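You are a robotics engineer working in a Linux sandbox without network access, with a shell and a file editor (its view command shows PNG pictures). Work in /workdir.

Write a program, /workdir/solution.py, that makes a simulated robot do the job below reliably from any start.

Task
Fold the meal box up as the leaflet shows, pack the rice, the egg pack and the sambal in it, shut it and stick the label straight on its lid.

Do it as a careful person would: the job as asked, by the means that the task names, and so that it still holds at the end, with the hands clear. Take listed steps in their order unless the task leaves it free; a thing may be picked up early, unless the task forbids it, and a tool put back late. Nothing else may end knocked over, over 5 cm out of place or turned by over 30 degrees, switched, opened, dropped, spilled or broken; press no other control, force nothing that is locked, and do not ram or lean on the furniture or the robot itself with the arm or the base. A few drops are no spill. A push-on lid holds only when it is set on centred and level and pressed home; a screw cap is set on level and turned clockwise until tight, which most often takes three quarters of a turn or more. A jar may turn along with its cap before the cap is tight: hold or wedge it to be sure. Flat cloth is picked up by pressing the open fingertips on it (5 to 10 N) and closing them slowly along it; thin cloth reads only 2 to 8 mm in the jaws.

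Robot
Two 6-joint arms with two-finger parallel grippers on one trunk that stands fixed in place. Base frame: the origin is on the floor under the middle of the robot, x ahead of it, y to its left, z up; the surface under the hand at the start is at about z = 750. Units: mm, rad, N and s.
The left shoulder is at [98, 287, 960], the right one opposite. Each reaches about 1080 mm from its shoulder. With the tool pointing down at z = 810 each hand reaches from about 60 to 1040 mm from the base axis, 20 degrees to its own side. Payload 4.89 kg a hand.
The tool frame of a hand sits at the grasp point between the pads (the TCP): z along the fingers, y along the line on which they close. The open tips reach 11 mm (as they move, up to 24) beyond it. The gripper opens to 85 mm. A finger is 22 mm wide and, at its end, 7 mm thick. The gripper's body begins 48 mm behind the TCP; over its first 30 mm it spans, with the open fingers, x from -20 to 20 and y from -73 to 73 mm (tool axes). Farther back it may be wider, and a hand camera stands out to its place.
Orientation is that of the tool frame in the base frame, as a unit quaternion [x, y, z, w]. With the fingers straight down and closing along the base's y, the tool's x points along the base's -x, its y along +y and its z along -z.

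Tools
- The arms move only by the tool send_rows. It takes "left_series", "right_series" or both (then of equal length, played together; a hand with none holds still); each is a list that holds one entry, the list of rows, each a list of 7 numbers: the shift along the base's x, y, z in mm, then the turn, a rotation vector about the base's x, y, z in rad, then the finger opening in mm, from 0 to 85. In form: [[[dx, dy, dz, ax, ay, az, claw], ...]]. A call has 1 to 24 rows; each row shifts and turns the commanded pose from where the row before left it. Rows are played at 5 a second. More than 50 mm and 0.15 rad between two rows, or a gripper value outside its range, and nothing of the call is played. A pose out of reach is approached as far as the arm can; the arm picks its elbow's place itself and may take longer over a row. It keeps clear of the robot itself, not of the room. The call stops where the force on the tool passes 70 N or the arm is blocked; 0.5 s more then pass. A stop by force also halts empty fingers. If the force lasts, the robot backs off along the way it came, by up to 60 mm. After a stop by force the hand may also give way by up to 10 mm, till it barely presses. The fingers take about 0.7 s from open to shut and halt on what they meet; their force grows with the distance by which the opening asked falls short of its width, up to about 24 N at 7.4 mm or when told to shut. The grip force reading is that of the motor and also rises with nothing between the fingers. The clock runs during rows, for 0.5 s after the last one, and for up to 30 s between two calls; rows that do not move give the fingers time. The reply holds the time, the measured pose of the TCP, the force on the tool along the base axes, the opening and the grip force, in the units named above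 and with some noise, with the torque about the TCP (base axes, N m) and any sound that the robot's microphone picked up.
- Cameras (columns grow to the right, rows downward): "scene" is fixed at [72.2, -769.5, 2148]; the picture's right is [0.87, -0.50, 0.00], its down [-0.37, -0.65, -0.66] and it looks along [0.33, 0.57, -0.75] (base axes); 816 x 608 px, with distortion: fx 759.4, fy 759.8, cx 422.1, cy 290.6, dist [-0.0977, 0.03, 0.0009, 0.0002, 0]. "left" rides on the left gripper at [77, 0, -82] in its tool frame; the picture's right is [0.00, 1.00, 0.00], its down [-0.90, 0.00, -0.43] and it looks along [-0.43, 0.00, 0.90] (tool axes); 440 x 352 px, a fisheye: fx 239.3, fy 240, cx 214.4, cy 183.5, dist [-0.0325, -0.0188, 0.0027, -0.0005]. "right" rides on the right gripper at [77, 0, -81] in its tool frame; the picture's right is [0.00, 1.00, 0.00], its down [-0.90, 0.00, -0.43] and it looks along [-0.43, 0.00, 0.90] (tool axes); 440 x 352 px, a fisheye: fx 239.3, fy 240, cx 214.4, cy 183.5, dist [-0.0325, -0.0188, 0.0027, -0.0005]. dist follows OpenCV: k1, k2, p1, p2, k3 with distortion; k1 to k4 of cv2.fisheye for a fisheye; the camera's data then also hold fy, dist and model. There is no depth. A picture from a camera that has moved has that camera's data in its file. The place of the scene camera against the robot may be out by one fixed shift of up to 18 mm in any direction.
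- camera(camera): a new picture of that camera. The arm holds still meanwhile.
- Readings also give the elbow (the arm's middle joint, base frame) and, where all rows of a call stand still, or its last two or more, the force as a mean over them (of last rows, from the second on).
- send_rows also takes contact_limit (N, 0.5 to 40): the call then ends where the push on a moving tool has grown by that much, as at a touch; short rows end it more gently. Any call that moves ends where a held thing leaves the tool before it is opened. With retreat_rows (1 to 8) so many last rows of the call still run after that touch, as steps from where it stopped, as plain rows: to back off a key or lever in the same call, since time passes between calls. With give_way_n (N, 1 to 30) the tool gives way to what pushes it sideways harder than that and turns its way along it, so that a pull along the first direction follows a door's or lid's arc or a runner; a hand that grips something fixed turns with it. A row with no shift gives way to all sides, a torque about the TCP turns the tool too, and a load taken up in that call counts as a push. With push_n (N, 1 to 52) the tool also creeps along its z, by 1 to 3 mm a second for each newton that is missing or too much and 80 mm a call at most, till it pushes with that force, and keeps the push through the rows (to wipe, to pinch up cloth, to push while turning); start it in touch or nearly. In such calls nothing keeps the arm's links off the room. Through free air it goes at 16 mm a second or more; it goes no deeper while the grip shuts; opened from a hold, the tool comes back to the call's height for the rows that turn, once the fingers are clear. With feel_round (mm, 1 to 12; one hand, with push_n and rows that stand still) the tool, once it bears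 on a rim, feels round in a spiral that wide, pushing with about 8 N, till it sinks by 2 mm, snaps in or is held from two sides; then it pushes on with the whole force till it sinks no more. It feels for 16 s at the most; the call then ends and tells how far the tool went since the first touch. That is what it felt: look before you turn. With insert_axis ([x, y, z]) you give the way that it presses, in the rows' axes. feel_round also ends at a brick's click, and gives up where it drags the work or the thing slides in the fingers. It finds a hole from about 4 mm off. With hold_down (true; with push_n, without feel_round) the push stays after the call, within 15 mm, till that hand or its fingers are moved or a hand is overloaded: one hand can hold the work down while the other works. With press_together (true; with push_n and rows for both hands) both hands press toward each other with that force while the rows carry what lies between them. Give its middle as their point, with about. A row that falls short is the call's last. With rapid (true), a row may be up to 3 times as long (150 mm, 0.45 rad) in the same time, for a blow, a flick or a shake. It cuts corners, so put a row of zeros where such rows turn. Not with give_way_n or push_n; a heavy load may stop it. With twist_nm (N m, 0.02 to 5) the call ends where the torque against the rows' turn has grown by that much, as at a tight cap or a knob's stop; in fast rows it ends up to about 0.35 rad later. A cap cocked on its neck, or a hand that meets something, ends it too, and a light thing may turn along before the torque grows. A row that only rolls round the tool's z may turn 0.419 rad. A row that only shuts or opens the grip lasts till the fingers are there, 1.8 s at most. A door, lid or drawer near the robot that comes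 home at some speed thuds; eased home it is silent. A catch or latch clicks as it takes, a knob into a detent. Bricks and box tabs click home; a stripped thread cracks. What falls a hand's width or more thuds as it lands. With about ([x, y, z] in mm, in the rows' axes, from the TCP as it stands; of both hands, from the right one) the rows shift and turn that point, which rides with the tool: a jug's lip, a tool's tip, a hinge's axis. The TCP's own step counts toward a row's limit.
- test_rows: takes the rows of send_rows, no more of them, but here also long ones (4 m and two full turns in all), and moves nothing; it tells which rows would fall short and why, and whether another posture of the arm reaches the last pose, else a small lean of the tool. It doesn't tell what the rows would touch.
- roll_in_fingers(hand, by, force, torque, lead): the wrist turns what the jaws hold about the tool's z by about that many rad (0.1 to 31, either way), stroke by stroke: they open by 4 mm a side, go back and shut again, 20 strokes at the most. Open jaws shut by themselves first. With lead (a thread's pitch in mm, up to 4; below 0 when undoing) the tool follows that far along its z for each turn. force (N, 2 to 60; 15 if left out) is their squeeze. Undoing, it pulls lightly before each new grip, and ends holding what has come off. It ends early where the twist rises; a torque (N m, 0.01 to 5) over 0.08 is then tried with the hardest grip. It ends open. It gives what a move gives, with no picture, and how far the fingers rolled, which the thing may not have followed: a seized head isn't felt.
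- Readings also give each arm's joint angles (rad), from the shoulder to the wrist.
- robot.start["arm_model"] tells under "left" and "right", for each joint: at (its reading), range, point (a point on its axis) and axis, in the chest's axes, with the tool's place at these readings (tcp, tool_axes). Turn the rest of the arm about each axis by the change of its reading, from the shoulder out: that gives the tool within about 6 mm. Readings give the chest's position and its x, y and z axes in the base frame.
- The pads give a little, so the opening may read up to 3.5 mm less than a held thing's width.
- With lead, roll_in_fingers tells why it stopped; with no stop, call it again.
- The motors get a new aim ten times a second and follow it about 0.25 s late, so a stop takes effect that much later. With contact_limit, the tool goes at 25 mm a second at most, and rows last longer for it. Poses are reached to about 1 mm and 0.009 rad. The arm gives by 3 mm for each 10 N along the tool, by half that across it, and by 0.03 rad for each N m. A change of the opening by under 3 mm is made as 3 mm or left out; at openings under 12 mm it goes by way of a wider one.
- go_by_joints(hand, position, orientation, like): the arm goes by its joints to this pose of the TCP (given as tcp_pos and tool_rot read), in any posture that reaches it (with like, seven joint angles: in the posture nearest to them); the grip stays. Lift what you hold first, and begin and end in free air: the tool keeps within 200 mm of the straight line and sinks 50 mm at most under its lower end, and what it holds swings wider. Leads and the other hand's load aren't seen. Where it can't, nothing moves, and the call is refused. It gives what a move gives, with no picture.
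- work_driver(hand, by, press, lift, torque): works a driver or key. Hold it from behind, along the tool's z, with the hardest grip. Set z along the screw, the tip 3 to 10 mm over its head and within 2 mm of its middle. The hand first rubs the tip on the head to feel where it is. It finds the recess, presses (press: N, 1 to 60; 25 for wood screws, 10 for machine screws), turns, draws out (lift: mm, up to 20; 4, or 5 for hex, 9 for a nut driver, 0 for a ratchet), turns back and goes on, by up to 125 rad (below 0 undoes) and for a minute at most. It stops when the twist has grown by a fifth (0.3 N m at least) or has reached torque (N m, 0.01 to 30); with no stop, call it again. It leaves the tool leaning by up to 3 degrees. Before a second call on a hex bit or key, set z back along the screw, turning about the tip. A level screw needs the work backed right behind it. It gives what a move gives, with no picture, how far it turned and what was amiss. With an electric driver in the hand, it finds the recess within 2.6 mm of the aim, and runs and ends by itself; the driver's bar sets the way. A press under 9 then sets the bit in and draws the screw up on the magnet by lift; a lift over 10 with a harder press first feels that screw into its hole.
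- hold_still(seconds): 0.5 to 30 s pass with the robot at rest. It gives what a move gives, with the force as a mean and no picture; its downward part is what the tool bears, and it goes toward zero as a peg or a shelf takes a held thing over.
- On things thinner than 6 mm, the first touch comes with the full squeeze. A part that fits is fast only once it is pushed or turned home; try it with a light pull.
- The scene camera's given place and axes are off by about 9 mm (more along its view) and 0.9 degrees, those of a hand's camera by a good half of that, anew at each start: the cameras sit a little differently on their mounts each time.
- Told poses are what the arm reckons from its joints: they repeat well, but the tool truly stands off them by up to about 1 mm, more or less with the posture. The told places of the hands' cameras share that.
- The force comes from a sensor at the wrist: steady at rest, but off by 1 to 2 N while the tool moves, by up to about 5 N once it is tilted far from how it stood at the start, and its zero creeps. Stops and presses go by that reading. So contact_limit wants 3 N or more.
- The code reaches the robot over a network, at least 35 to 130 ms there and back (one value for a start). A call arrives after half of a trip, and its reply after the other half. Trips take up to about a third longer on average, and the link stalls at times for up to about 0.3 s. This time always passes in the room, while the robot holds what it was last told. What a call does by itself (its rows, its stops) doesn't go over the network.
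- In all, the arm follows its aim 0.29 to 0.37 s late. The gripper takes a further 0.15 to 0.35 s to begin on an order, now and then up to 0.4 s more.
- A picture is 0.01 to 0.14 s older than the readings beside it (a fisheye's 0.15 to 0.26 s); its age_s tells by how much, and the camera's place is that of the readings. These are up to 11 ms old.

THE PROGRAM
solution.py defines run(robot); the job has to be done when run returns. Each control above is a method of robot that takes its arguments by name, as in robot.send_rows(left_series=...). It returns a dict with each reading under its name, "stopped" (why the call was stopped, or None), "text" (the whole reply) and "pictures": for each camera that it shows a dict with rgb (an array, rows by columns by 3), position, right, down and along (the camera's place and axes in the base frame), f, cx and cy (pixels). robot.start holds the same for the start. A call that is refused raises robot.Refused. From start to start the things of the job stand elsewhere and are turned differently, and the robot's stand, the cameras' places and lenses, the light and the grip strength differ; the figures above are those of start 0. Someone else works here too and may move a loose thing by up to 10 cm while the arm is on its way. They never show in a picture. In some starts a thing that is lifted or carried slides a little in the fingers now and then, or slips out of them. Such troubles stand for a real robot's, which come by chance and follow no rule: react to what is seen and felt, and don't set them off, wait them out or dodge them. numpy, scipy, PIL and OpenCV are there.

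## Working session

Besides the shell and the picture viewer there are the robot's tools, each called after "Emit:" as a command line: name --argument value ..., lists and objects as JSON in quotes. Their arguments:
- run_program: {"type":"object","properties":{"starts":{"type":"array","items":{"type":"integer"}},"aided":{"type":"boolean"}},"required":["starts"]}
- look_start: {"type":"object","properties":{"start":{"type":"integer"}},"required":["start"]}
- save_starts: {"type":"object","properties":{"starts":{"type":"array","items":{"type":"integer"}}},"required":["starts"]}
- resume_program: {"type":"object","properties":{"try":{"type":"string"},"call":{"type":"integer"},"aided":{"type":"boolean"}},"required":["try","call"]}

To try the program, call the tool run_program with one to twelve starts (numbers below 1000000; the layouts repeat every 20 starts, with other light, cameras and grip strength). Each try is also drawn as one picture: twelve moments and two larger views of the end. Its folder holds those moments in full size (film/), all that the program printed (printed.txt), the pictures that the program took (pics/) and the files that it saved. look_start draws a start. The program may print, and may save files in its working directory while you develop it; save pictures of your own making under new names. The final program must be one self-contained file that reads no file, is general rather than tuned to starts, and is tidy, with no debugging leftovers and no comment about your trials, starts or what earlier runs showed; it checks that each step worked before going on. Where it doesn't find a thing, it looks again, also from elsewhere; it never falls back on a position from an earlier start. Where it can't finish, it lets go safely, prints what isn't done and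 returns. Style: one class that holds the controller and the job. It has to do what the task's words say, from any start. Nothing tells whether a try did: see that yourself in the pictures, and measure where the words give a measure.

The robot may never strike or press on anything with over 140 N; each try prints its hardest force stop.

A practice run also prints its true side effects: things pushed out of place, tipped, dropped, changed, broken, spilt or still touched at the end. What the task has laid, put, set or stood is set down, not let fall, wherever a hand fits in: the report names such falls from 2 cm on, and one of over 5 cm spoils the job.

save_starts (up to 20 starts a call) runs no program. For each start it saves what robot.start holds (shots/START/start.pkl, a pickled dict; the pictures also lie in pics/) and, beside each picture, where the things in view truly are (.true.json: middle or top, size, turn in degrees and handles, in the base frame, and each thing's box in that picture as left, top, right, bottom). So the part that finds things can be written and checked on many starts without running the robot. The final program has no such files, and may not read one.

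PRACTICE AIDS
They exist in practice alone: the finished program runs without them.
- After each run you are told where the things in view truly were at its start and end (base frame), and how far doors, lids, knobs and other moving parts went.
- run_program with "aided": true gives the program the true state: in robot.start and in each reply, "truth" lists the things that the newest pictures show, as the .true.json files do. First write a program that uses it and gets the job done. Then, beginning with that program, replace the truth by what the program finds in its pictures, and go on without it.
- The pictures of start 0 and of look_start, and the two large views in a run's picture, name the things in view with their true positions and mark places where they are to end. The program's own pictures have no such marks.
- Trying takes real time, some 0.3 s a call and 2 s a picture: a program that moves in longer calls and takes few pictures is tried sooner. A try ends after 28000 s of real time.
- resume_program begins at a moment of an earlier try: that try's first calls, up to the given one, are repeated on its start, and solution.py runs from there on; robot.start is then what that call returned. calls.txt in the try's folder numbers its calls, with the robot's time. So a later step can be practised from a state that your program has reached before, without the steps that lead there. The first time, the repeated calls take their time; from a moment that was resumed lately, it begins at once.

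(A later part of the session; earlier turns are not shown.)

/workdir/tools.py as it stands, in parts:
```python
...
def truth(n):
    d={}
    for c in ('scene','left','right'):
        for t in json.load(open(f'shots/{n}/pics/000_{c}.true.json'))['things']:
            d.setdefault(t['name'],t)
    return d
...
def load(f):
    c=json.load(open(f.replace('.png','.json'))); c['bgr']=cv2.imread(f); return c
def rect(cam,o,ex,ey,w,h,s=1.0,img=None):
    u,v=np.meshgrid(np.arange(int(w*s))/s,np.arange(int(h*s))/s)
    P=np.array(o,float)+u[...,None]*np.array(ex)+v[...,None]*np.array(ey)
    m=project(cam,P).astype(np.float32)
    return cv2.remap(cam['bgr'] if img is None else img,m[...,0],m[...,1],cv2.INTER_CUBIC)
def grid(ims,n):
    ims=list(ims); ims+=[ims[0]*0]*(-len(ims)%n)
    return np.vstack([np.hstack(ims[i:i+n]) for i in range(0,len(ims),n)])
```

View /workdir/v/a.png

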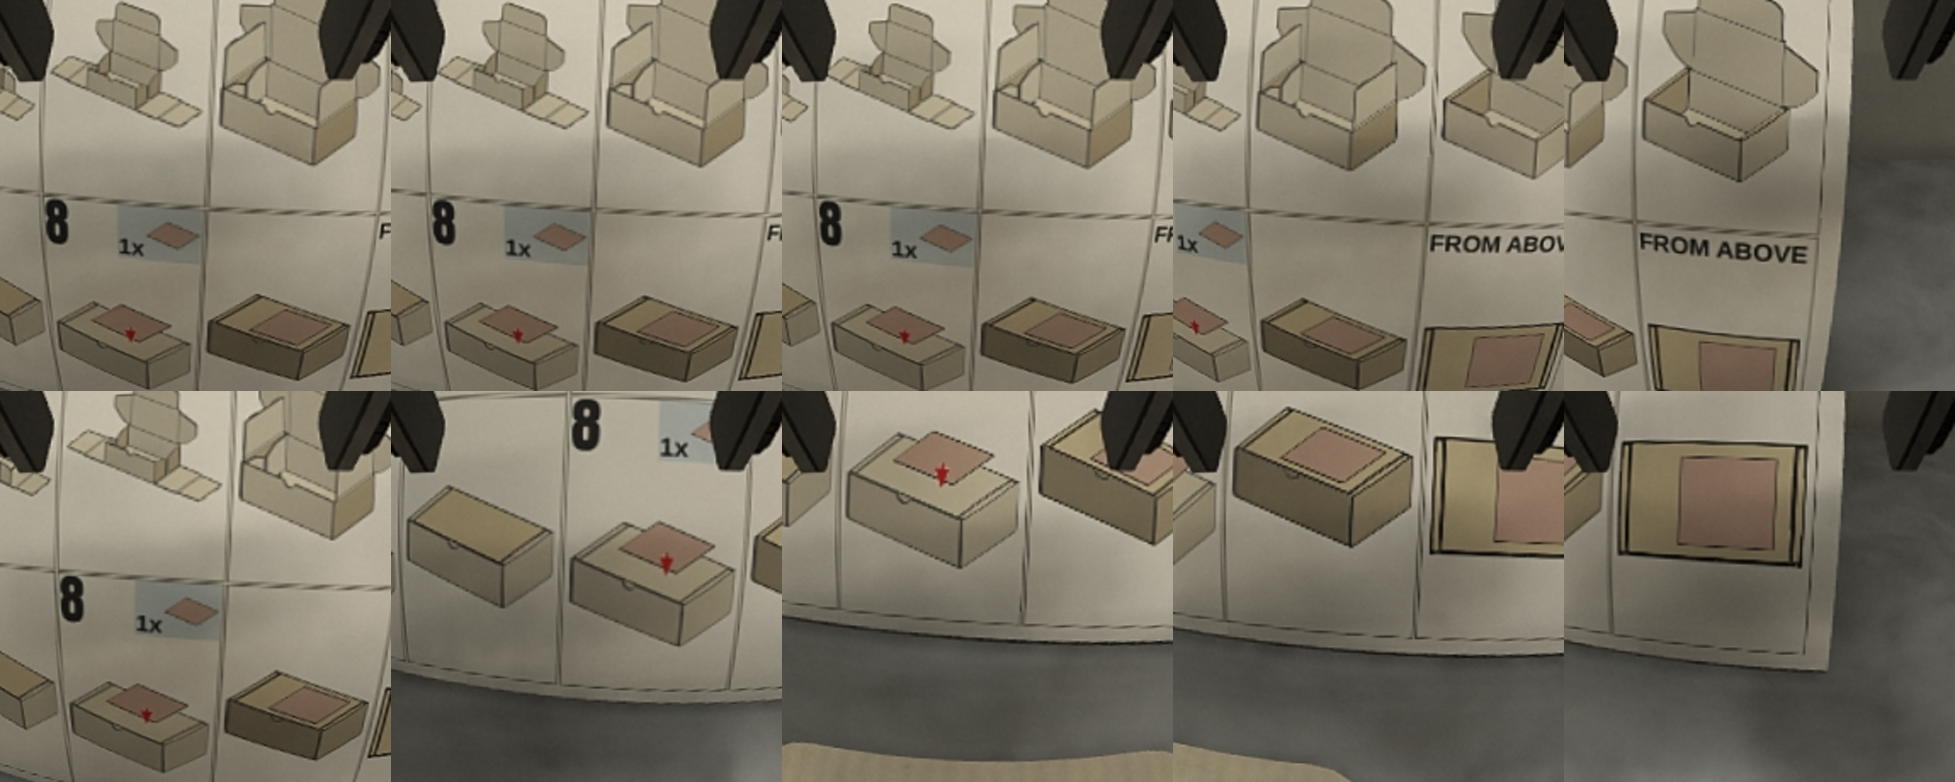

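View /workdir/v/b.png

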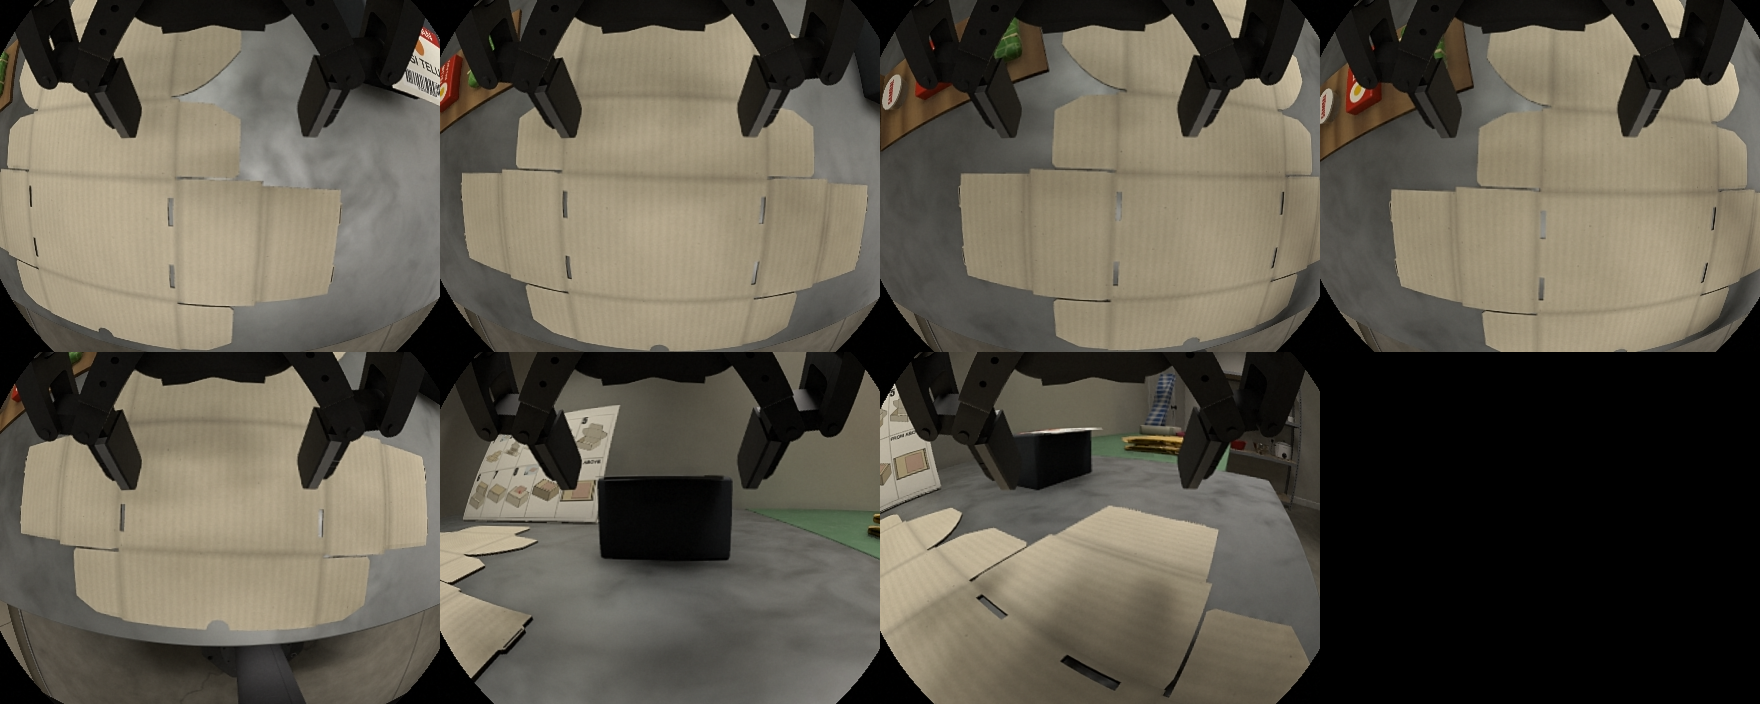

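```bash
cd /workdir; python3 -c "
import matplotlib" ; python3 -c "
import cv2,scipy,numpy;print(cv2.__version__,scipy.__version__,numpy.__version__)"; python3 -c "
from tools import *
import glob
# part geometry in the box frame, averaged over the starts
acc={}
for n in range(20):
    t=truth(n); b=t['meal box']; a=np.radians(b['yaw']+90)
    R=np.array([[np.cos(a),np.sin(a)],[-np.sin(a),np.cos(a)]])
    for k,v in t.items():
        if 'pivot' in v:
            acc.setdefault(k,[]).append(np.r_[R@(np.array(v['pivot'][:2])-b['centre'][:2]),R@(np.array(v['centre'][:2])-b['centre'][:2]), R@(np.array(v.get('handles',[v['centre']])[0][:2])-b['centre'][:2])])
for k,v in sorted(acc.items()): print(k,len(v),np.round(np.mean(v,0),1))
a=np.radians(-2); eu=np.array([np.cos(a),np.sin(a),0]); ev=np.array([-np.sin(a),np.cos(a),0])
o=np.array([505,119,753.])
c=load('runs/002_start0/pics/033_right.png')
im=rect(c,o+330*eu+270*ev,-ev,-eu,540,490,2.4)
c2=load('runs/003_start0/pics/045_right.png')
im2=rect(c2,o+330*eu+270*ev,-ev,-eu,540,490,2.4)
im[int(230*2.4):]=im2[int(230*2.4):]
for v in range(-250,251,50):
    x=int((270-v)*2.4); cv2.line(im,(x,0),(x,10),(0,255,255)); cv2.putText(im,str(v),(x-10,22),0,0.4,(0,255,255))
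for u in range(-150,331,50):
    y=int((330-u)*2.4); cv2.line(im,(0,y),(10,y),(0,255,255)); cv2.putText(im,str(u),(12,y+4),0,0.4,(0,255,255))
cv2.imwrite('v/a.png',im)
"
```

```text
4.12.0 1.16.1 2.3.5
meal box back wall 20 [60.4 -0.1 97.1  0.1 97.1  0.1]
meal box front wall 8 [-60.4  -0.1 -96.6  -0.2 -96.6  -0.2]
meal box left back ear 3 [ 97.8  94.9  95.6 122.   91.5 143.5]
meal box left front ear 2 [-96.8  95.3 -94.7 122.6 -91.  144. ]
meal box left inner wall 6 [ -0.4 178.   -0.5 214.2  -0.5 242.3]
meal box left lid wing 4 [191.   86.8 192.4 114.4 204.3 142.9]
meal box left wall top 6 [ -0.4 171.2  -0.2 174.7  -0.2 174.7]
meal box lid 11 [133.5   0.2 192.5   0.3 192.5   0.3]
meal box right back ear 20 [  97.8  -94.9   95.7 -122.1   91.9 -143.4]
meal box right front ear 12 [ -97.8  -95.1  -95.6 -122.1  -91.8 -143.5]
meal box right inner wall 16 [-1.000e-01 -1.782e+02  0.000e+00 -2.142e+02 -1.000e-01 -2.422e+02]
meal box right lid wing 19 [ 190.8  -86.9  192.4 -114.2  204.  -142.9]
meal box right outer wall 19 [ 1.000e-01 -9.840e+01  1.000e-01 -1.351e+02  1.000e-01 -1.351e+02]
meal box right wall top 19 [   0.2 -171.3    0.2 -175.     0.2 -175. ]
meal box tuck flap 7 [2.510e+02 3.000e-01 2.841e+02 3.000e-01 3.093e+02 3.000e-01]Traceback (most recent call last):
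  File "<string>", line 2, in <module>
    import matplotlib
ModuleNotFoundError: No module named 'matplotlib'
```

View /workdir/v/a.png

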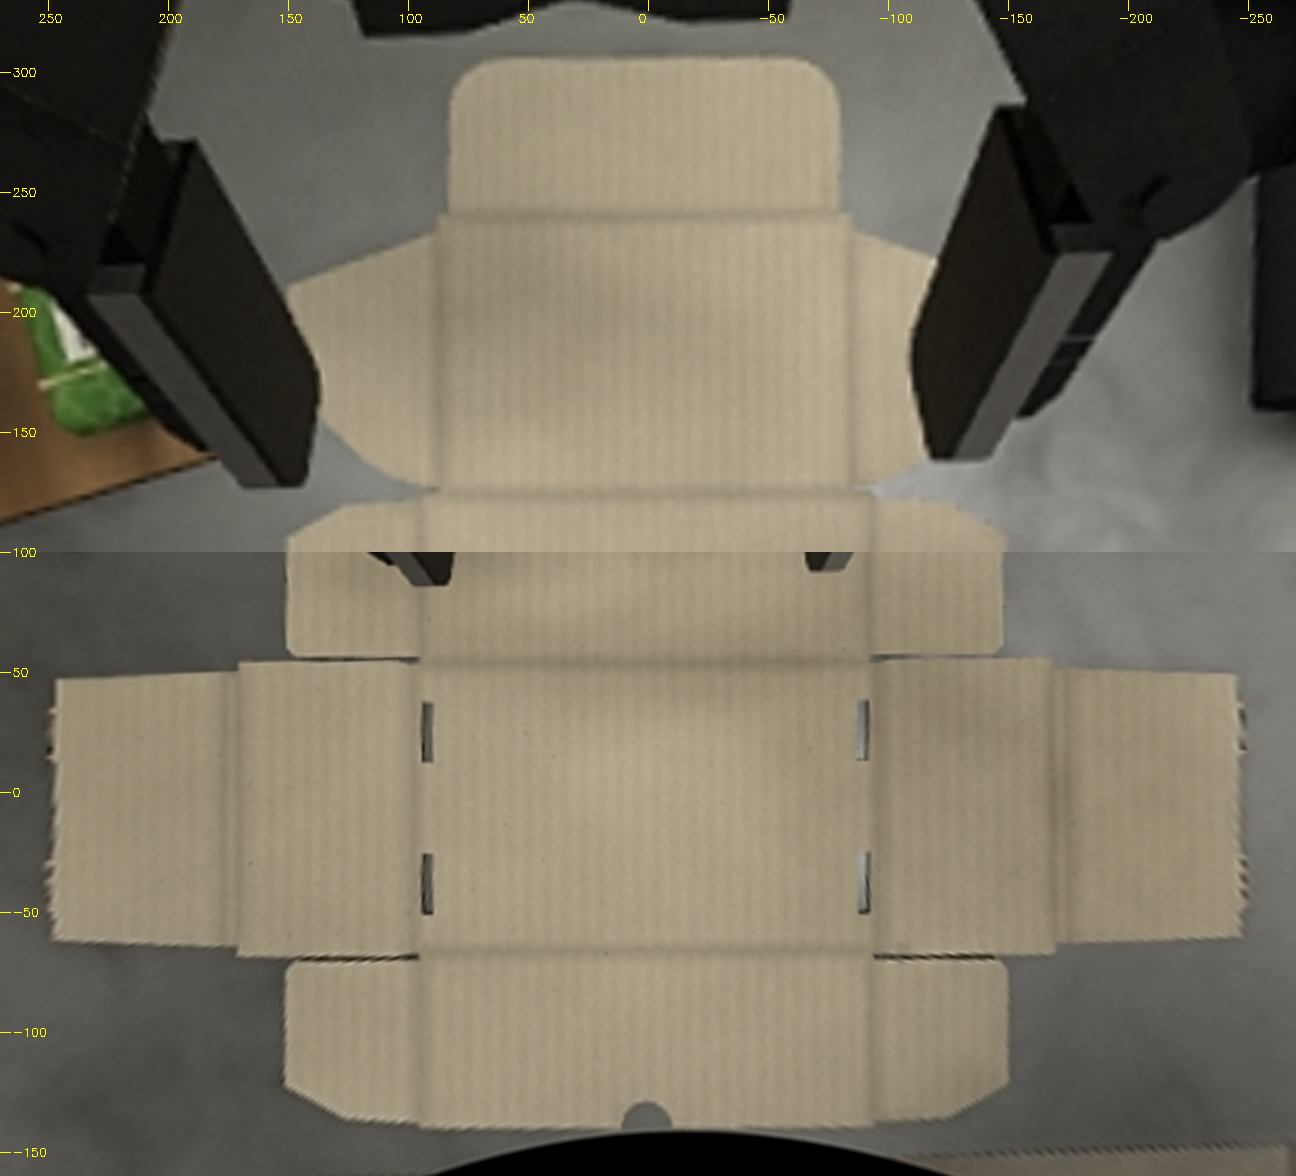

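```bash
cd /workdir; cat > lib.py <<'E'
import numpy as np, time, cv2
from scipy.spatial.transform import Rotation as Rot, Slerp
np.set_printoptions(precision=1,suppress=True,linewidth=200)
DOWN=Rot.from_quat([0,1,0,0]).as_matrix()
def Rz(a): return Rot.from_euler('z',a,degrees=True).as_matrix()
def Ry(a): return Rot.from_euler('y',a,degrees=True).as_matrix()
def Rx(a): return Rot.from_euler('x',a,degrees=True).as_matrix()
def unit(v): v=np.array(v,float); return v/np.linalg.norm(v)
SH={'meal box front wall':'F','meal box back wall':'B','meal box lid':'lid','meal box tuck flap':'tuck'}
for s in ('left','right'):
    for k,n in (('front ear','fe'),('back ear','be'),('outer wall','out'),('wall top','top'),('inner wall','in'),('lid wing','wing')):
        SH[f'meal box {s} {k}']=s[0].upper()+n
class Dev:
    def __init__(s,r):
        s.r=r; s.st=r.start; s.cmd={}; s.g={}; s.t0=time.time()
        for h in ('left','right'):
            s.sync(h); s.g[h]=float(np.clip(s.st[h+'_gripper_width'],0,85))
        s.box()
    def sync(s,h): s.cmd[h]=s.pose(h)
    def pose(s,h): return np.array(s.st[h+'_tcp_pos'],float),Rot.from_quat(s.st[h+'_tool_rot']).as_matrix()
    def thing(s,n):
        for t in s.st.get('truth',[]):
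            if t['name']==n: return t
    def box(s):
        b=s.thing('meal box')
        if b: s.o=np.array([b['centre'][0],b['centre'][1],750.]); s.B=Rz(b['yaw']+90)
    def P(s,u,v=None,z=None): return s.o+s.B@np.array(u if v is None else [u,v,z],float)
    def tip(s,h,L=24):
        p,R=s.pose(h); return s.B.T@(p+R[:,2]*L-s.o)
    def T(s,p,R,g=None,at=(0,0,24)):
        """pose with tool point `at` on box point p, orientation R in the box frame"""
        R=s.B@R; return (s.P(p)-R@np.array(at,float),R,g)
    def rows(s,h,way,step,turn):
        p0,R0=s.cmd[h]; g=s.g[h]; segs=[]
        for p,R,gg in way:
            d=p-p0; w=Rot.from_matrix(R@R0.T).as_rotvec(); g=g if gg is None else gg
            segs.append((d,w,g,int(max(1,np.ceil(np.linalg.norm(d)/step),np.ceil(np.linalg.norm(w)/turn)))))
            p0,R0=p,R
        return segs
    def move(s,step=45,turn=0.14,still=0,left=None,right=None,**kw):
        ways={h:(w if isinstance(w,list) else [w]) for h,w in (('left',left),('right',right)) if w is not None}
        segs={h:s.rows(h,w,step,turn) for h,w in ways.items()}
        if len(segs)==2 and len(segs['left'])==len(segs['right']):
            ns=[max(a[3],b[3]) for a,b in zip(segs['left'],segs['right'])]
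            segs={h:[x[:3]+(n,) for x,n in zip(v,ns)] for h,v in segs.items()}
        rows={h:[[float(x) for x in list(d/n)+list(w/n)+[g]] for d,w,g,n in v for _ in range(n)] for h,v in segs.items()}
        N=max(len(r) for r in rows.values())+still
        for h,r in rows.items(): r+=[[0]*6+[r[-1][6]]]*(N-len(r))
        for i in range(0,N,24):
            s.st=s.r.send_rows(**{h+'_series':[r[i:i+24]] for h,r in rows.items()},**kw)
            if s.st['stopped']:
                print('   stopped:',s.st['stopped']); break
        for h,w in ways.items():
            s.g[h]=rows[h][-1][6]
            if s.st['stopped'] or 'push_n' in kw or 'give_way_n' in kw: s.sync(h)
            else:
                s.cmd[h]=w[-1][:2]
                e=np.linalg.norm(s.pose(h)[0]-w[-1][0])
                if e>4: print('   off by',h,s.pose(h)[0]-w[-1][0],[l for l in s.st['text'].split('\n') if not l.startswith(('left','right','chest','clock'))])
        return s.st['stopped']
    def rel(s,h,d,g=None):
        p,R=s.cmd[h]; return (p+s.B@np.array(d,float),R,g)
    def press(s,h,n,rows=4,**kw):
        s.st=s.r.send_rows(**{h+'_series':[[[0]*6+[s.g[h]]]*rows]},push_n=n,**kw); s.sync(h)
    def pic(s,c='scene'):
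        s.st=s.r.camera(camera=c); return s.st['pictures'][c]
    def wait(s,t): s.st=s.r.hold_still(seconds=t)
    def show(s,tag,hs=('left','right')):
        o=f'{tag} #{s.r._n} t={s.st["clock"]}'
        for h in hs: o+=f' | {h[0]} {s.tip(h)} F{s.B.T@np.array(s.st[h+"_force"])} w{s.st[h+"_gripper_width"]}'
        a=' '.join(f"{SH[t['name']]}={t['now']:.0f}" for t in s.st.get('truth',[]) if t['name'] in SH and abs(t['now'])>0.5)
        b=s.thing('meal box')
        if b:
            d=s.B.T@(np.array(b['centre'])-s.o); a+=f" box{d} yaw{b['yaw']+90-np.degrees(np.arctan2(s.B[1,0],s.B[0,0])):.0f} tilt{b['tilt']}"
        x=[l for l in s.st['text'].split('\n') if not l.startswith(('left','right','chest','clock')) and l.strip()]
        print(o,'|',a,x if x else '')
E
cat > solution.py <<'E'
import sys; sys.path.insert(0,'/workdir')
from lib import *
def run(robot):
    d=Dev(robot)
    RL=Rx(-30)@DOWN
    d.move(left=d.T([20,50,60],RL,0),right=d.T([-139,-40,100],Rz(90)@DOWN,0),still=2); d.show('above')
    d.wait(1); d.show('settled')
    d.move(left=d.T([20,50,10],RL)); d.show('low')
    d.move(left=d.T([20,50,-5],RL),contact_limit=4,step=2); d.show('touch')
    d.press('left',12,hold_down=True); d.show('hold')
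    print(d.st['text'])
    R=Rz(90)@DOWN
    d.move(right=d.T([-146,-40,8],R)); d.show('r low')
    d.move(right=d.T([-146,-40,-5],R),contact_limit=3,step=1.5); d.show('r touch')
    d.wait(0.5); d.show('r touch')
    z=d.tip('right')[2]
    d.move(right=d.rel('right',[0,0,1.0]),still=2); d.show('r up')
    d.pic('scene')
    for i in range(9):
        d.move(right=d.rel('right',[1,0,0]),still=2); d.show('r in')
        if (d.B.T@np.array(d.st['right_force']))[0]<-3: break
    p0=d.B.T@(d.cmd['right'][0]-d.o)
    for a in (2,5,10,15,20,30,45,60,75,90):
        t=np.radians(a)
        d.move(right=(d.P(p0+[73*(1-np.cos(t)),0,73*np.sin(t)]),d.cmd['right'][1],None),step=4,still=2); d.show(f'arc {a}')
        if a in (10,45,90): d.pic('scene')
    d.move(right=d.rel('right',[-60,0,20]),still=2); d.show('away')
    d.pic('scene'); d.show('pic')
    d.wait(10); d.show('later')
    print(time.time()-d.t0)
E
```

```text
(no output)
```

Emit:
run_program --starts '[0]' --aided true

```text
start 0: the program crashed; ended at 47 s after 34 calls; force stops 0; side effects: meal is still touched; picture: runs/004_start0/film.png
truly, at the start (base frame, mm): meal box middle [505.0, 119.0, 751.0], turned -92.0 degrees; rice middle [712.0, 333.0, 768.0], turned 15.0 degrees; meal box inside top [509.0, 119.0, 753.0], turned -92.0 degrees; egg pack middle [690.0, 415.0, 768.0], turned 15.0 degrees; sambal middle [670.0, 493.0, 767.0], turned 15.0 degrees; label middle [673.0, -202.0, 825.0], turned -94.0 degrees; meal box right back ear middle [596.0, -6.0, 751.0], turned to 0.0 degrees (shut 90.0, open 0.0); meal box right outer wall middle [500.0, -16.0, 751.0], turned to -0.0 degrees (shut 90.0, open 0.0); meal box right wall top middle [499.0, -56.0, 751.0], turned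 to 0.0 degrees (shut 90.0, open 0.0); meal box right inner wall middle [498.0, -95.0, 751.0], turned to 0.0 degrees (shut 90.0, open 0.0); meal board middle [689.0, 420.0, 765.0], turned 15.0 degrees; meal box right lid wing middle [693.0, -2.0, 751.0], turned to 0.0 degrees (shut 90.0, open 0.0); meal box left inner wall middle [512.0, 333.0, 751.0], turned to 0.0 degrees (shut 90.0, open 0.0); meal box back wall middle [602.0, 116.0, 751.0], turned to -0.0 degrees (shut 90.0, open 0.0); meal box right front ear middle [405.0, 0.0, 751.0], turned to -0.0 degrees (shut 90.0, open 0.0); meal box left wall top middle [511.0, 294.0, 751.0], turned to 0.0 degrees (shut 90.0, open 0.0)
truly, at the end (base frame, mm): meal box middle [505.0, 118.0, 751.0], turned -92.0 degrees; rice middle [712.0, 333.0, 768.0], turned 15.0 degrees; meal box inside top [509.0, 117.0, 753.0], turned -92.0 degrees; egg pack middle [690.0, 415.0, 768.0], turned 15.0 degrees; sambal middle [670.0, 493.0, 767.0], turned 15.0 degrees; label middle [673.0, -202.0, 825.0], turned -94.0 degrees; meal box left outer wall middle [510.0, 252.0, 751.0], turned to 0.0 degrees (shut 90.0, open 0.0); meal box left back ear middle [605.0, 236.0, 752.0], turned to 0.0 degrees (shut 90.0, open 0.0); meal box back wall middle [603.0, 114.0, 751.0], turned to 0.0 degrees (shut 90.0, open 0.0); meal box left wall top middle [511.0, 292.0, 752.0], turned to -0.0 degrees (shut 90.0, open 0.0); meal box front wall middle [409.0, 121.0, 752.0], turned to 0.0 degrees (shut 90.0, open 0.0); meal box left front ear middle [414.0, 243.0, 751.0], turned to 0.0 degrees (shut 90.0, open 0.0); meal box right front ear middle [406.0, -1.0, 752.0], turned to -0.0 degrees (shut 90.0, open 0.0); meal box left inner wall middle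 [512.0, 332.0, 752.0], turned to -0.0 degrees (shut 90.0, open 0.0); meal box left lid wing middle [702.0, 226.0, 751.0], turned to 0.0 degrees (shut 90.0, open 0.0); meal box lid middle [698.0, 111.0, 752.0], turned to -0.0 degrees (shut 90.0, open 0.0)
truly, parts that move: meal box right back ear turns from 90 (shut) to 0 (open) degrees: 0 at the start, 0 to 0 on the way, 0 at the end; meal box right outer wall turns from 90 (shut) to 0 (open) degrees: -0 at the start, -0 to -0 on the way, 0 at the end; meal box right wall top turns from 90 (shut) to 0 (open) degrees: 0 at the start, 0 to 0 on the way, -0 at the end; meal box right inner wall turns from 90 (shut) to 0 (open) degrees: 0 at the start, 0 to 0 on the way, 0 at the end; meal box right lid wing turns from 90 (shut) to 0 (open) degrees: 0 at the start, 0 to 0 on the way, 0 at the end; meal box left inner wall turns from 90 (shut) to 0 (open) degrees: 0 at the start, 0 to 0 on the way, -0 at the end; meal box back wall turns from 90 (shut) to 0 (open) degrees: -0 at the start, -0 to -0 on the way, 0 at the end; meal box right front ear turns from 90 (shut) to 0 (open) degrees: -0 at the start, -0 to -0 on the way, -0 at the end
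r in #18 t=24.8 | l [20.8 48.8  3.8] F[-1.   1.4 12.5] w0.0 | r [-139.8  -40.6    0.6] F[-0.   0.6  0. ] w0.0 |  box[ 0. -1.  1.] yaw0 tilt0 
r in #19 t=26.1 | l [20.8 48.8  3.8] F[-0.7  1.4 12.5] w0.0 | r [-138.5  -40.1    0.8] F[-0.   0.4 -0.4] w0.0 |  box[ 0. -1.  1.] yaw0 tilt0 
r in #20 t=27.4 | l [20.8 48.7  3.8] F[-0.9  1.6 12.6] w0.0 | r [-137.8  -39.6    1.9] F[-1.5 -0.4  2.4] w0.0 |  box[ 0. -1.  1.] yaw0 tilt0 
arc 2 #21 t=28.8 | l [20.8 48.6  3.8] F[-1.   1.4 13.1] w0.0 | r [-137.8  -39.7    3. ] F[-0.   0.2 -0.3] w0.0 |  box[ 0. -1.  1.] yaw0 tilt0 
arc 5 #22 t=30.1 | l [20.8 48.6  3.8] F[-1.   1.4 12.6] w0.0 | r [-137.1  -40.2    7.2] F[-0.2  0.9 -0.4] w0.0 |  box[ 0. -1.  1.] yaw0 tilt0 
arc 10 #23 t=31.6 | l [20.9 48.6  3.8] F[-0.7  1.3 12.7] w0.0 | r [-136.2  -40.    13.7] F[-0.1  0.5 -0.5] w0.0 |  box[ 0. -1.  1.] yaw0 tilt0 
arc 15 #25 t=33.2 | l [20.9 48.6  3.8] F[-0.7  1.2 12.6] w0.0 | r [-135.3  -39.7   19.2] F[-0.1  0.5 -0.6] w0.0 |  box[ 0. -1.  1.] yaw0 tilt0 
arc 20 #26 t=34.7 | l [20.9 48.6  3.8] F[-0.7  1.4 12.8] w0.0 | r [-133.2  -39.7   25.6] F[ 0.1  0.5 -0.3] w0.0 |  box[ 0. -1.  1.] yaw0 tilt0 
arc 30 #27 t=36.7 | l [20.9 48.6  3.8] F[-0.9  1.2 12.7] w0.0 | r [-127.8  -39.9   37.1] F[ 0.3  0.2 -0.8] w0.0 |  box[ 0. -1.  1.] yaw0 tilt0 
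arc 45 #28 t=38.8 | l [20.9 48.6  3.8] F[-0.9  1.2 12.8] w0.0 | r [-116.5  -39.7   52.6] F[-0.2  0.5 -0.4] w0.0 |  box[ 0. -1.  1.] yaw0 tilt0 
arc 60 #30 t=41.0 | l [20.9 48.5  3.8] F[-1.2  1.2 12.7] w0.0 | r [-101.5  -39.8   64.3] F[ 0.1  0.5 -0.1] w0.0 |  box[ 0. -1.  1.] yaw0 tilt0 
arc 75 #31 t=43.1 | l [20.9 48.5  3.8] F[-0.7  1.  12.5] w0.0 | r [-83.9 -39.3  71.4] F[-0.3  0.2 -0.4] w0.0 |  box[ 0. -1.  1.] yaw0 tilt0 
arc 90 #32 t=45.2 | l [20.9 48.5  3.8] F[-0.8  1.2 12.8] w0.0 | r [-65.5 -39.9  73.7] F[-0.3  0.3 -0.5] w0.0 |  box[ 0. -1.  1.] yaw0 tilt0 
away #34 t=46.9 | l [20.9 48.5  3.8] F[-0.6  1.2 12.7] w0.0 | r [-125.5  -39.7   93.7] F[0.6 0.6 0. ] w0.0 |  box[ 0. -1.  1.] yaw0 tilt0 
Traceback (most recent call last):
  File "solution.py", line 28, in run
    d.pic('scene'); d.show('pic')
                    ~~~~~~^^^^^^^
  File "/workdir/lib.py", line 69, in show
    o=f'{tag} #{s.r._n} t={s.st["clock"]}'
                           ~~~~^^^^^^^^^
KeyError: 'clock'
```

```bash
cd /workdir; head -50 runs/004_start0/printed.txt | cut -c1-260 | grep -v '^chest\|elbow\|joint'
```

```text
above #2 t=3.4 | l [19.8 50.5 60.1] F[-0.6 -0.3  2. ] w0.0 | r [-139.7  -40.3   99.9] F[0.3 0.6 0.1] w0.0 |  box[0. 0. 1.] yaw0 tilt0 
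settled #3 t=4.9 | l [19.9 50.5 60.2] F[-0.5 -0.5  2.2] w0.0 | r [-139.6  -40.4  100. ] F[-0.   0.4  0.3] w0.0 |  box[0. 0. 1.] yaw0 tilt0 
low #4 t=6.1 | l [20.7 50.2 10.5] F[-0.7 -0.4  2. ] w0.0 | r [-139.6  -40.4  100. ] F[ 0.2  0.4 -0.2] w0.0 |  box[0. 0. 1.] yaw0 tilt0 
   stopped: stopped in row 6 (left hand): the force on the tool changed by as much as was asked; the commanded pose now lies on the row's line, as far along as the tool got
touch #5 t=7.9 | l [20.1 50.1  4.7] F[-0.4 -0.5  3.4] w0.0 | r [-139.6  -40.4  100. ] F[0.6 0.6 0. ] w0.0 |  box[0. 0. 1.] yaw0 tilt0 ["stopped in row 6 (left hand): the force on the tool changed by as much as was asked; the commanded pose now lies on the row'
hold #6 t=9.4 | l [20.8 48.9  4.1] F[-0.6  1.3 10.2] w0.0 | r [-139.7  -40.4  100. ] F[0.2 0.3 0.1] w0.0 |  box[ 0. -1.  1.] yaw0 tilt0 
clock: 9.4
left_tcp_pos: [527.8, 179.1, 774.9]
left_tool_rot: [0.015, 0.966, -0.259, -0.003]
left_force: [-0.6, 1.3, 10.2]
left_mean force: [-1.29, 2.04, 8.67]
left_still pressing with: 12
left_wrist_torque: [0.1, -0.07, 0.04]
left_gripper_width: 0.0
left_gripper_force: 19.5
right_tcp_pos: [364.0, 83.5, 874.0]
right_tool_rot: [-0.694, 0.72, 0.0, -0.001]
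right_force: [0.2, 0.3, 0.1]
right_mean force: [0.34, 0.47, 0.0]
right_wrist_torque: [-0.04, 0.04, 0.0]
right_gripper_width: 0.0
right_gripper_force: 18.3
r low #7 t=10.8 | l [20.8 48.9  3.8] F[-1.4  1.9 13.4] w0.0 | r [-147.   -40.1    7.9] F[0.2 0.7 0.1] w0.0 |  box[ 0. -1.  1.] yaw0 tilt0 
   stopped: stopped in row 8 (right hand): the force on the tool changed by as much as was asked; the commanded pose now lies on the row's line, as far along as the tool got
r touch #8 t=13.0 | l [20.8 48.9  3.8] F[-1.3  1.8 12.8] w0.0 | r [-146.6  -40.5    0.2] F[-0.   0.5  0.1] w0.0 |  box[ 0. -1.  1.] yaw0 tilt0 ["stopped in row 8 (right hand): the force on the tool changed by as much as was asked; the commanded pose now lies o
r touch #9 t=14.0 | l [20.8 48.9  3.8] F[-1.2  2.  12.8] w0.0 | r [-146.6  -40.5    0.3] F[-0.1  0.4 -0.2] w0.0 |  box[ 0. -1.  1.] yaw0 tilt0 
r up #10 t=15.4 | l [20.8 48.9  3.8] F[-1.1  2.1 12.8] w0.0 | r [-147.   -40.5    1. ] F[ 0.1  0.4 -0.2] w0.0 |  box[ 0. -1.  1.] yaw0 tilt0 
r in #12 t=16.8 | l [20.8 48.9  3.8] F[-1.   1.6 12.5] w0.0 | r [-145.5  -40.     1.3] F[ 0.1  0.7 -0.1] w0.0 |  box[ 0. -1.  1.] yaw0 tilt0 
r in #13 t=18.1 | l [20.8 48.8  3.8] F[-1.2  2.  12.8] w0.0 | r [-144.9  -40.7    1.5] F[ 0.1  0.2 -0.1] w0.0 |  box[ 0. -1.  1.] yaw0 tilt0 
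r in #14 t=19.4 | l [20.8 48.8  3.8] F[-1.4  1.7 12.5] w0.0 | r [-143.7  -40.3    1.3] F[0.1 0.6 0.2] w0.0 |  box[ 0. -1.  1.] yaw0 tilt0 
r in #15 t=20.8 | l [20.8 48.8  3.8] F[-1.1  1.8 12.7] w0.0 | r [-142.4  -39.8    0.4] F[-0.1 -0.  -0.2] w0.0 |  box[ 0. -1.  1.] yaw0 tilt0 
r in #16 t=22.1 | l [20.8 48.8  3.8] F[-1.1  1.6 12.6] w0.0 | r [-141.9  -40.4    0.6] F[0.1 0.7 0. ] w0.0 |  box[ 0. -1.  1.] yaw0 tilt0 
r in #17 t=23.4 | l [20.8 48.8  3.8] F[-0.9  1.7 12.8] w0.0 | r [-140.4  -40.1    0.4] F[ 0.1  0.2 -0.1] w0.0 |  box[ 0. -1.  1.] yaw0 tilt0 
r in #18 t=24.8 | l [20.8 48.8  3.8] F[-1.   1.4 12.5] w0.0 | r [-139.8  -40.6    0.6] F[-0.   0.6  0. ] w0.0 |  box[ 0. -1.  1.] yaw0 tilt0 
r in #19 t=26.1 | l [20.8 48.8  3.8] F[-0.7  1.4 12.5] w0.0 | r [-138.5  -40.1    0.8] F[-0.   0.4 -0.4] w0.0 |  box[ 0. -1.  1.] yaw0 tilt0 
r in #20 t=27.4 | l [20.8 48.7  3.8] F[-0.9  1.6 12.6] w0.0 | r [-137.8  -39.6    1.9] F[-1.5 -0.4  2.4] w0.0 |  box[ 0. -1.  1.] yaw0 tilt0 
arc 2 #21 t=28.8 | l [20.8 48.6  3.8] F[-1.   1.4 13.1] w0.0 | r [-137.8  -39.7    3. ] F[-0.   0.2 -0.3] w0.0 |  box[ 0. -1.  1.] yaw0 tilt0 
arc 5 #22 t=30.1 | l [20.8 48.6  3.8] F[-1.   1.4 12.6] w0.0 | r [-137.1  -40.2    7.2] F[-0.2  0.9 -0.4] w0.0 |  box[ 0. -1.  1.] yaw0 tilt0 
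arc 10 #23 t=31.6 | l [20.9 48.6  3.8] F[-0.7  1.3 12.7] w0.0 | r [-136.2  -40.    13.7] F[-0.1  0.5 -0.5] w0.0 |  box[ 0. -1.  1.] yaw0 tilt0 
arc 15 #25 t=33.2 | l [20.9 48.6  3.8] F[-0.7  1.2 12.6] w0.0 | r [-135.3  -39.7   19.2] F[-0.1  0.5 -0.6] w0.0 |  box[ 0. -1.  1.] yaw0 tilt0 
arc 20 #26 t=34.7 | l [20.9 48.6  3.8] F[-0.7  1.4 12.8] w0.0 | r [-133.2  -39.7   25.6] F[ 0.1  0.5 -0.3] w0.0 |  box[ 0. -1.  1.] yaw0 tilt0 
arc 30 #27 t=36.7 | l [20.9 48.6  3.8] F[-0.9  1.2 12.7] w0.0 | r [-127.8  -39.9   37.1] F[ 0.3  0.2 -0.8] w0.0 |  box[ 0. -1.  1.] yaw0 tilt0 
arc 45 #28 t=38.8 | l [20.9 48.6  3.8] F[-0.9  1.2 12.8] w0.0 | r [-116.5  -39.7   52.6] F[-0.2  0.5 -0.4] w0.0 |  box[ 0. -1.  1.] yaw0 tilt0 
```

View /workdir/runs/004_start0/film.png

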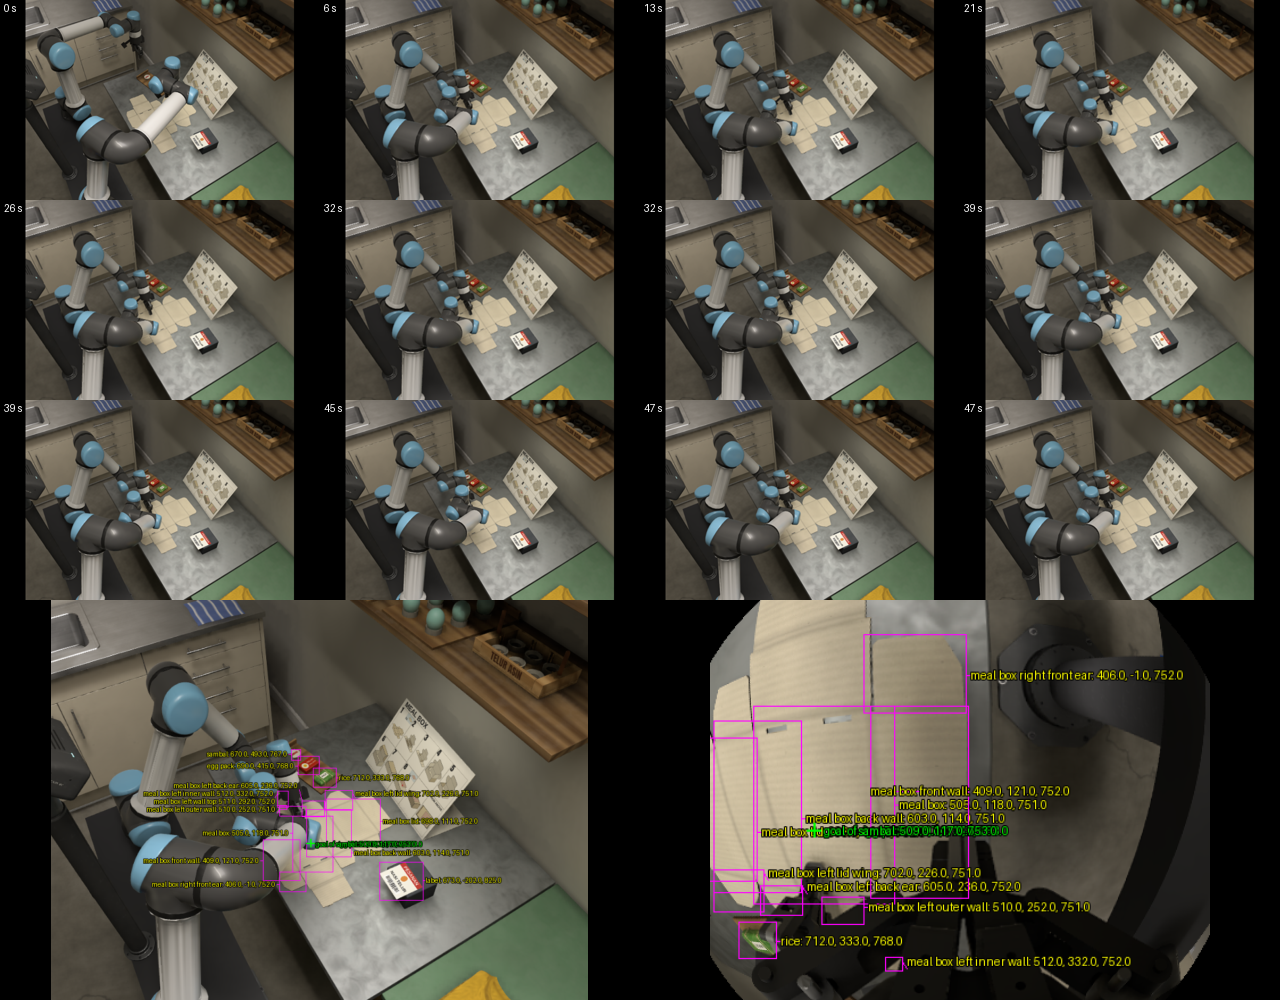

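```bash
cd /workdir; python3 - <<'E'
s=open('lib.py').read()
s=s.replace("""s.st=s.r.camera(camera=c); return s.st['pictures'][c]""","""r=s.r.camera(camera=c); s.st=dict(s.st)
        if 'truth' in r: s.st['truth']=r['truth']
        return r['pictures'][c]""")
s=s.replace("""print('   stopped:',s.st['stopped']); break""","""print('   stopped:',s.st['stopped'][:75]); break""")
s=s.replace("""('left','right','chest','clock')) and l.strip()]""","""('left','right','chest','clock','stopped')) and l.strip()]""")
open('lib.py','w').write(s)
E
cat > solution.py <<'E'
import sys; sys.path.insert(0,'/workdir')
from lib import *
def run(robot):
    d=Dev(robot)
    # left camera looks along -v at the right fingers
    RL=Rx(-90)@Rz(-90)@Ry(25.5)@DOWN
    print(RL)
    RL=Rx(-64.5)@Rz(-90)@DOWN
    print(RL)
    d.move(left=d.T([0,90,190],RL,85),right=d.T([0,-150,300],DOWN,0))
    for g in (0,30,85):
      for a in (0,90):
        d.move(right=d.T([0,30,130],Rz(a)@DOWN,g),still=3); d.show('x'); d.pic('left')
    d.move(right=d.T([0,-100,200],DOWN,0))
    d.move(left=d.T([20,50,150],Rx(-30)@DOWN,0))
    RL=Rx(-30)@DOWN
    d.move(left=d.T([20,50,10],RL)); 
    d.move(left=d.T([20,50,-5],RL),contact_limit=4,step=2)
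    d.press('left',15,hold_down=True); d.show('hold')
E
```

```text
(no output)
```

Emit:
run_program --starts '[0]' --aided true

```text
start 0: the program ran to its end; ended at 36 s after 18 calls; force stops 0; side effects: meal is still touched; picture: runs/005_start0/film.png
truly, at the start (base frame, mm): meal box middle [505.0, 119.0, 751.0], turned -92.0 degrees; rice middle [712.0, 333.0, 768.0], turned 15.0 degrees; meal box inside top [509.0, 119.0, 753.0], turned -92.0 degrees; egg pack middle [690.0, 415.0, 768.0], turned 15.0 degrees; sambal middle [670.0, 493.0, 767.0], turned 15.0 degrees; label middle [673.0, -202.0, 825.0], turned -94.0 degrees; meal box right back ear middle [596.0, -6.0, 751.0], turned to 0.0 degrees (shut 90.0, open 0.0); meal box right outer wall middle [500.0, -16.0, 751.0], turned to -0.0 degrees (shut 90.0, open 0.0); meal box right wall top middle [499.0, -56.0, 751.0], turned to 0.0 degrees (shut 90.0, open 0.0); meal box right inner wall middle [498.0, -95.0, 751.0], turned to 0.0 degrees (shut 90.0, open 0.0); meal board middle [689.0, 420.0, 765.0], turned 15.0 degrees; meal box right lid wing middle [693.0, -2.0, 751.0], turned to 0.0 degrees (shut 90.0, open 0.0); meal box left inner wall middle [512.0, 333.0, 751.0], turned to 0.0 degrees (shut 90.0, open 0.0); meal box back wall middle [602.0, 116.0, 751.0], turned to -0.0 degrees (shut 90.0, open 0.0); meal box right front ear middle [405.0, 0.0, 751.0], turned to -0.0 degrees (shut 90.0, open 0.0); meal box left wall top middle [511.0, 294.0, 751.0], turned to 0.0 degrees (shut 90.0, open 0.0)
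truly, at the end (base frame, mm): meal box middle [505.0, 117.0, 751.0], turned -92.0 degrees; rice middle [712.0, 333.0, 768.0], turned 15.0 degrees; meal box inside top [509.0, 117.0, 753.0], turned -92.0 degrees; egg pack middle [690.0, 415.0, 768.0], turned 15.0 degrees; sambal middle [670.0, 493.0, 767.0], turned 15.0 degrees; label middle [673.0, -202.0, 825.0], turned -94.0 degrees; meal box left outer wall middle [510.0, 252.0, 751.0], turned to 0.0 degrees (shut 90.0, open 0.0); meal box left back ear middle [605.0, 236.0, 752.0], turned to 0.0 degrees (shut 90.0, open 0.0); meal box back wall middle [602.0, 114.0, 751.0], turned to 0.0 degrees (shut 90.0, open 0.0); meal box left wall top middle [511.0, 292.0, 752.0], turned to -0.0 degrees (shut 90.0, open 0.0); meal box left front ear middle [414.0, 243.0, 752.0], turned to 0.0 degrees (shut 90.0, open 0.0); meal box front wall middle [409.0, 121.0, 752.0], turned to 0.0 degrees (shut 90.0, open 0.0); meal box left inner wall middle [512.0, 331.0, 752.0], turned to -0.0 degrees (shut 90.0, open 0.0); meal box left lid wing middle [701.0, 225.0, 752.0], turned to 0.0 degrees (shut 90.0, open 0.0); meal box lid middle [698.0, 111.0, 752.0], turned to -0.0 degrees (shut 90.0, open 0.0); meal box right outer wall middle [501.0, -18.0, 752.0], turned to 0.1 degrees (shut 90.0, open 0.0)
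truly, parts that move: meal box right back ear turns from 90 (shut) to 0 (open) degrees: 0 at the start, 0 to 0 on the way, 0 at the end; meal box right outer wall turns from 90 (shut) to 0 (open) degrees: -0 at the start, -0 to 0.1 on the way, 0.1 at the end; meal box right wall top turns from 90 (shut) to 0 (open) degrees: 0 at the start, 0 to 0 on the way, 0 at the end; meal box right inner wall turns from 90 (shut) to 0 (open) degrees: 0 at the start, 0 to 0 on the way, 0 at the end; meal box right lid wing turns from 90 (shut) to 0 (open) degrees: 0 at the start, 0 to 0 on the way, 0 at the end; meal box left inner wall turns from 90 (shut) to 0 (open) degrees: 0 at the start, 0 to 0 on the way, -0 at the end; meal box back wall turns from 90 (shut) to 0 (open) degrees: -0 at the start, -0 to -0 on the way, 0 at the end; meal box right front ear turns from 90 (shut) to 0 (open) degrees: -0 at the start, -0 to -0 on the way, -0 at the end
[[-0.   1.  -0. ]
 [ 0.4  0.  -0.9]
 [-0.9 -0.  -0.4]]
[[-0.   1.   0. ]
 [ 0.4  0.  -0.9]
 [-0.9 -0.  -0.4]]
x #3 t=6.1 | l [ -0.2  89.9 190.3] F[-1.4  0.6  3.9] w85.1 | r [ -0.3  29.6 130.3] F[-0.2  0.3 -0.2] w0.0 |  box[0. 0. 1.] yaw0 tilt0 
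x #5 t=10.0 | l [ -0.2  89.7 190.3] F[-1.6  0.2  3.9] w85.1 | r [ -0.4  29.6 130.4] F[ 0.4  0.3 -0.1] w0.0 |  box[0. 0. 1.] yaw0 tilt0 
x #7 t=13.8 | l [ -0.2  89.7 190.3] F[-1.6  0.1  3.8] w85.1 | r [ -0.2  29.7 130.5] F[-0.2 -0.  -0.5] w30.0 |  box[0. 0. 1.] yaw0 tilt0 
x #9 t=17.6 | l [ -0.2  89.7 190.3] F[-1.4  0.1  4.2] w85.1 | r [ -0.4  29.8 130.6] F[0.2 0.3 0.5] w30.0 |  box[0. 0. 1.] yaw0 tilt0 
x #11 t=21.4 | l [ -0.2  89.7 190.3] F[-1.7  0.1  4.1] w85.1 | r [ -0.1  30.  130.7] F[ 0.5  0.2 -0.2] w85.1 |  box[0. 0. 1.] yaw0 tilt0 
x #13 t=25.2 | l [ -0.2  89.7 190.3] F[-1.3 -0.   4.2] w85.1 | r [ -0.3  29.9 130.7] F[-0.2  0.3 -0.2] w85.1 |  box[0. 0. 1.] yaw0 tilt0 
   stopped: stopped in row 5 (left hand): the force on the tool changed by as much as w
hold #19 t=36.2 | l [19.9 48.   3.8] F[-2.3  4.1 13. ] w0.0 | r [ -0.9 -99.9 199.9] F[0.4 0.9 0. ] w0.0 |  box[ 0.1 -2.   1. ] yaw0 tilt0
```

```bash
cd /workdir; python3 -c "
from tools import *
import glob
fs=sorted(glob.glob('runs/005_start0/pics/*_left.png'))[1:]
a=np.radians(-2); eu=np.array([np.cos(a),np.sin(a),0]); ev=np.array([-np.sin(a),np.cos(a),0]); ez=np.array([0,0,1.])
o=np.array([505,119,750.])
ims=[]
for f in fs:
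    c=load(f); c['bgr']=(255*(c['bgr']/255.)**0.5).astype(np.uint8)
    im=rect(c,o+30*ev+280*ez+75*eu,-eu,-ez,150,170,4)
    for k in range(0,170,10): cv2.line(im,(0,k*4),(8,k*4),(0,255,255)); cv2.putText(im,str(150-k),(10,k*4+4),0,0.35,(0,255,255))
    for k in range(-70,71,10): cv2.line(im,((75-k)*4,670),((75-k)*4,680),(0,255,255)); cv2.putText(im,str(k),((75-k)*4-8,666),0,0.35,(0,255,255))
    ims.append(im)
cv2.imwrite('v/a.png',grid(ims[::2]+ims[1::2],3))
"
```

```text
(no output)
```

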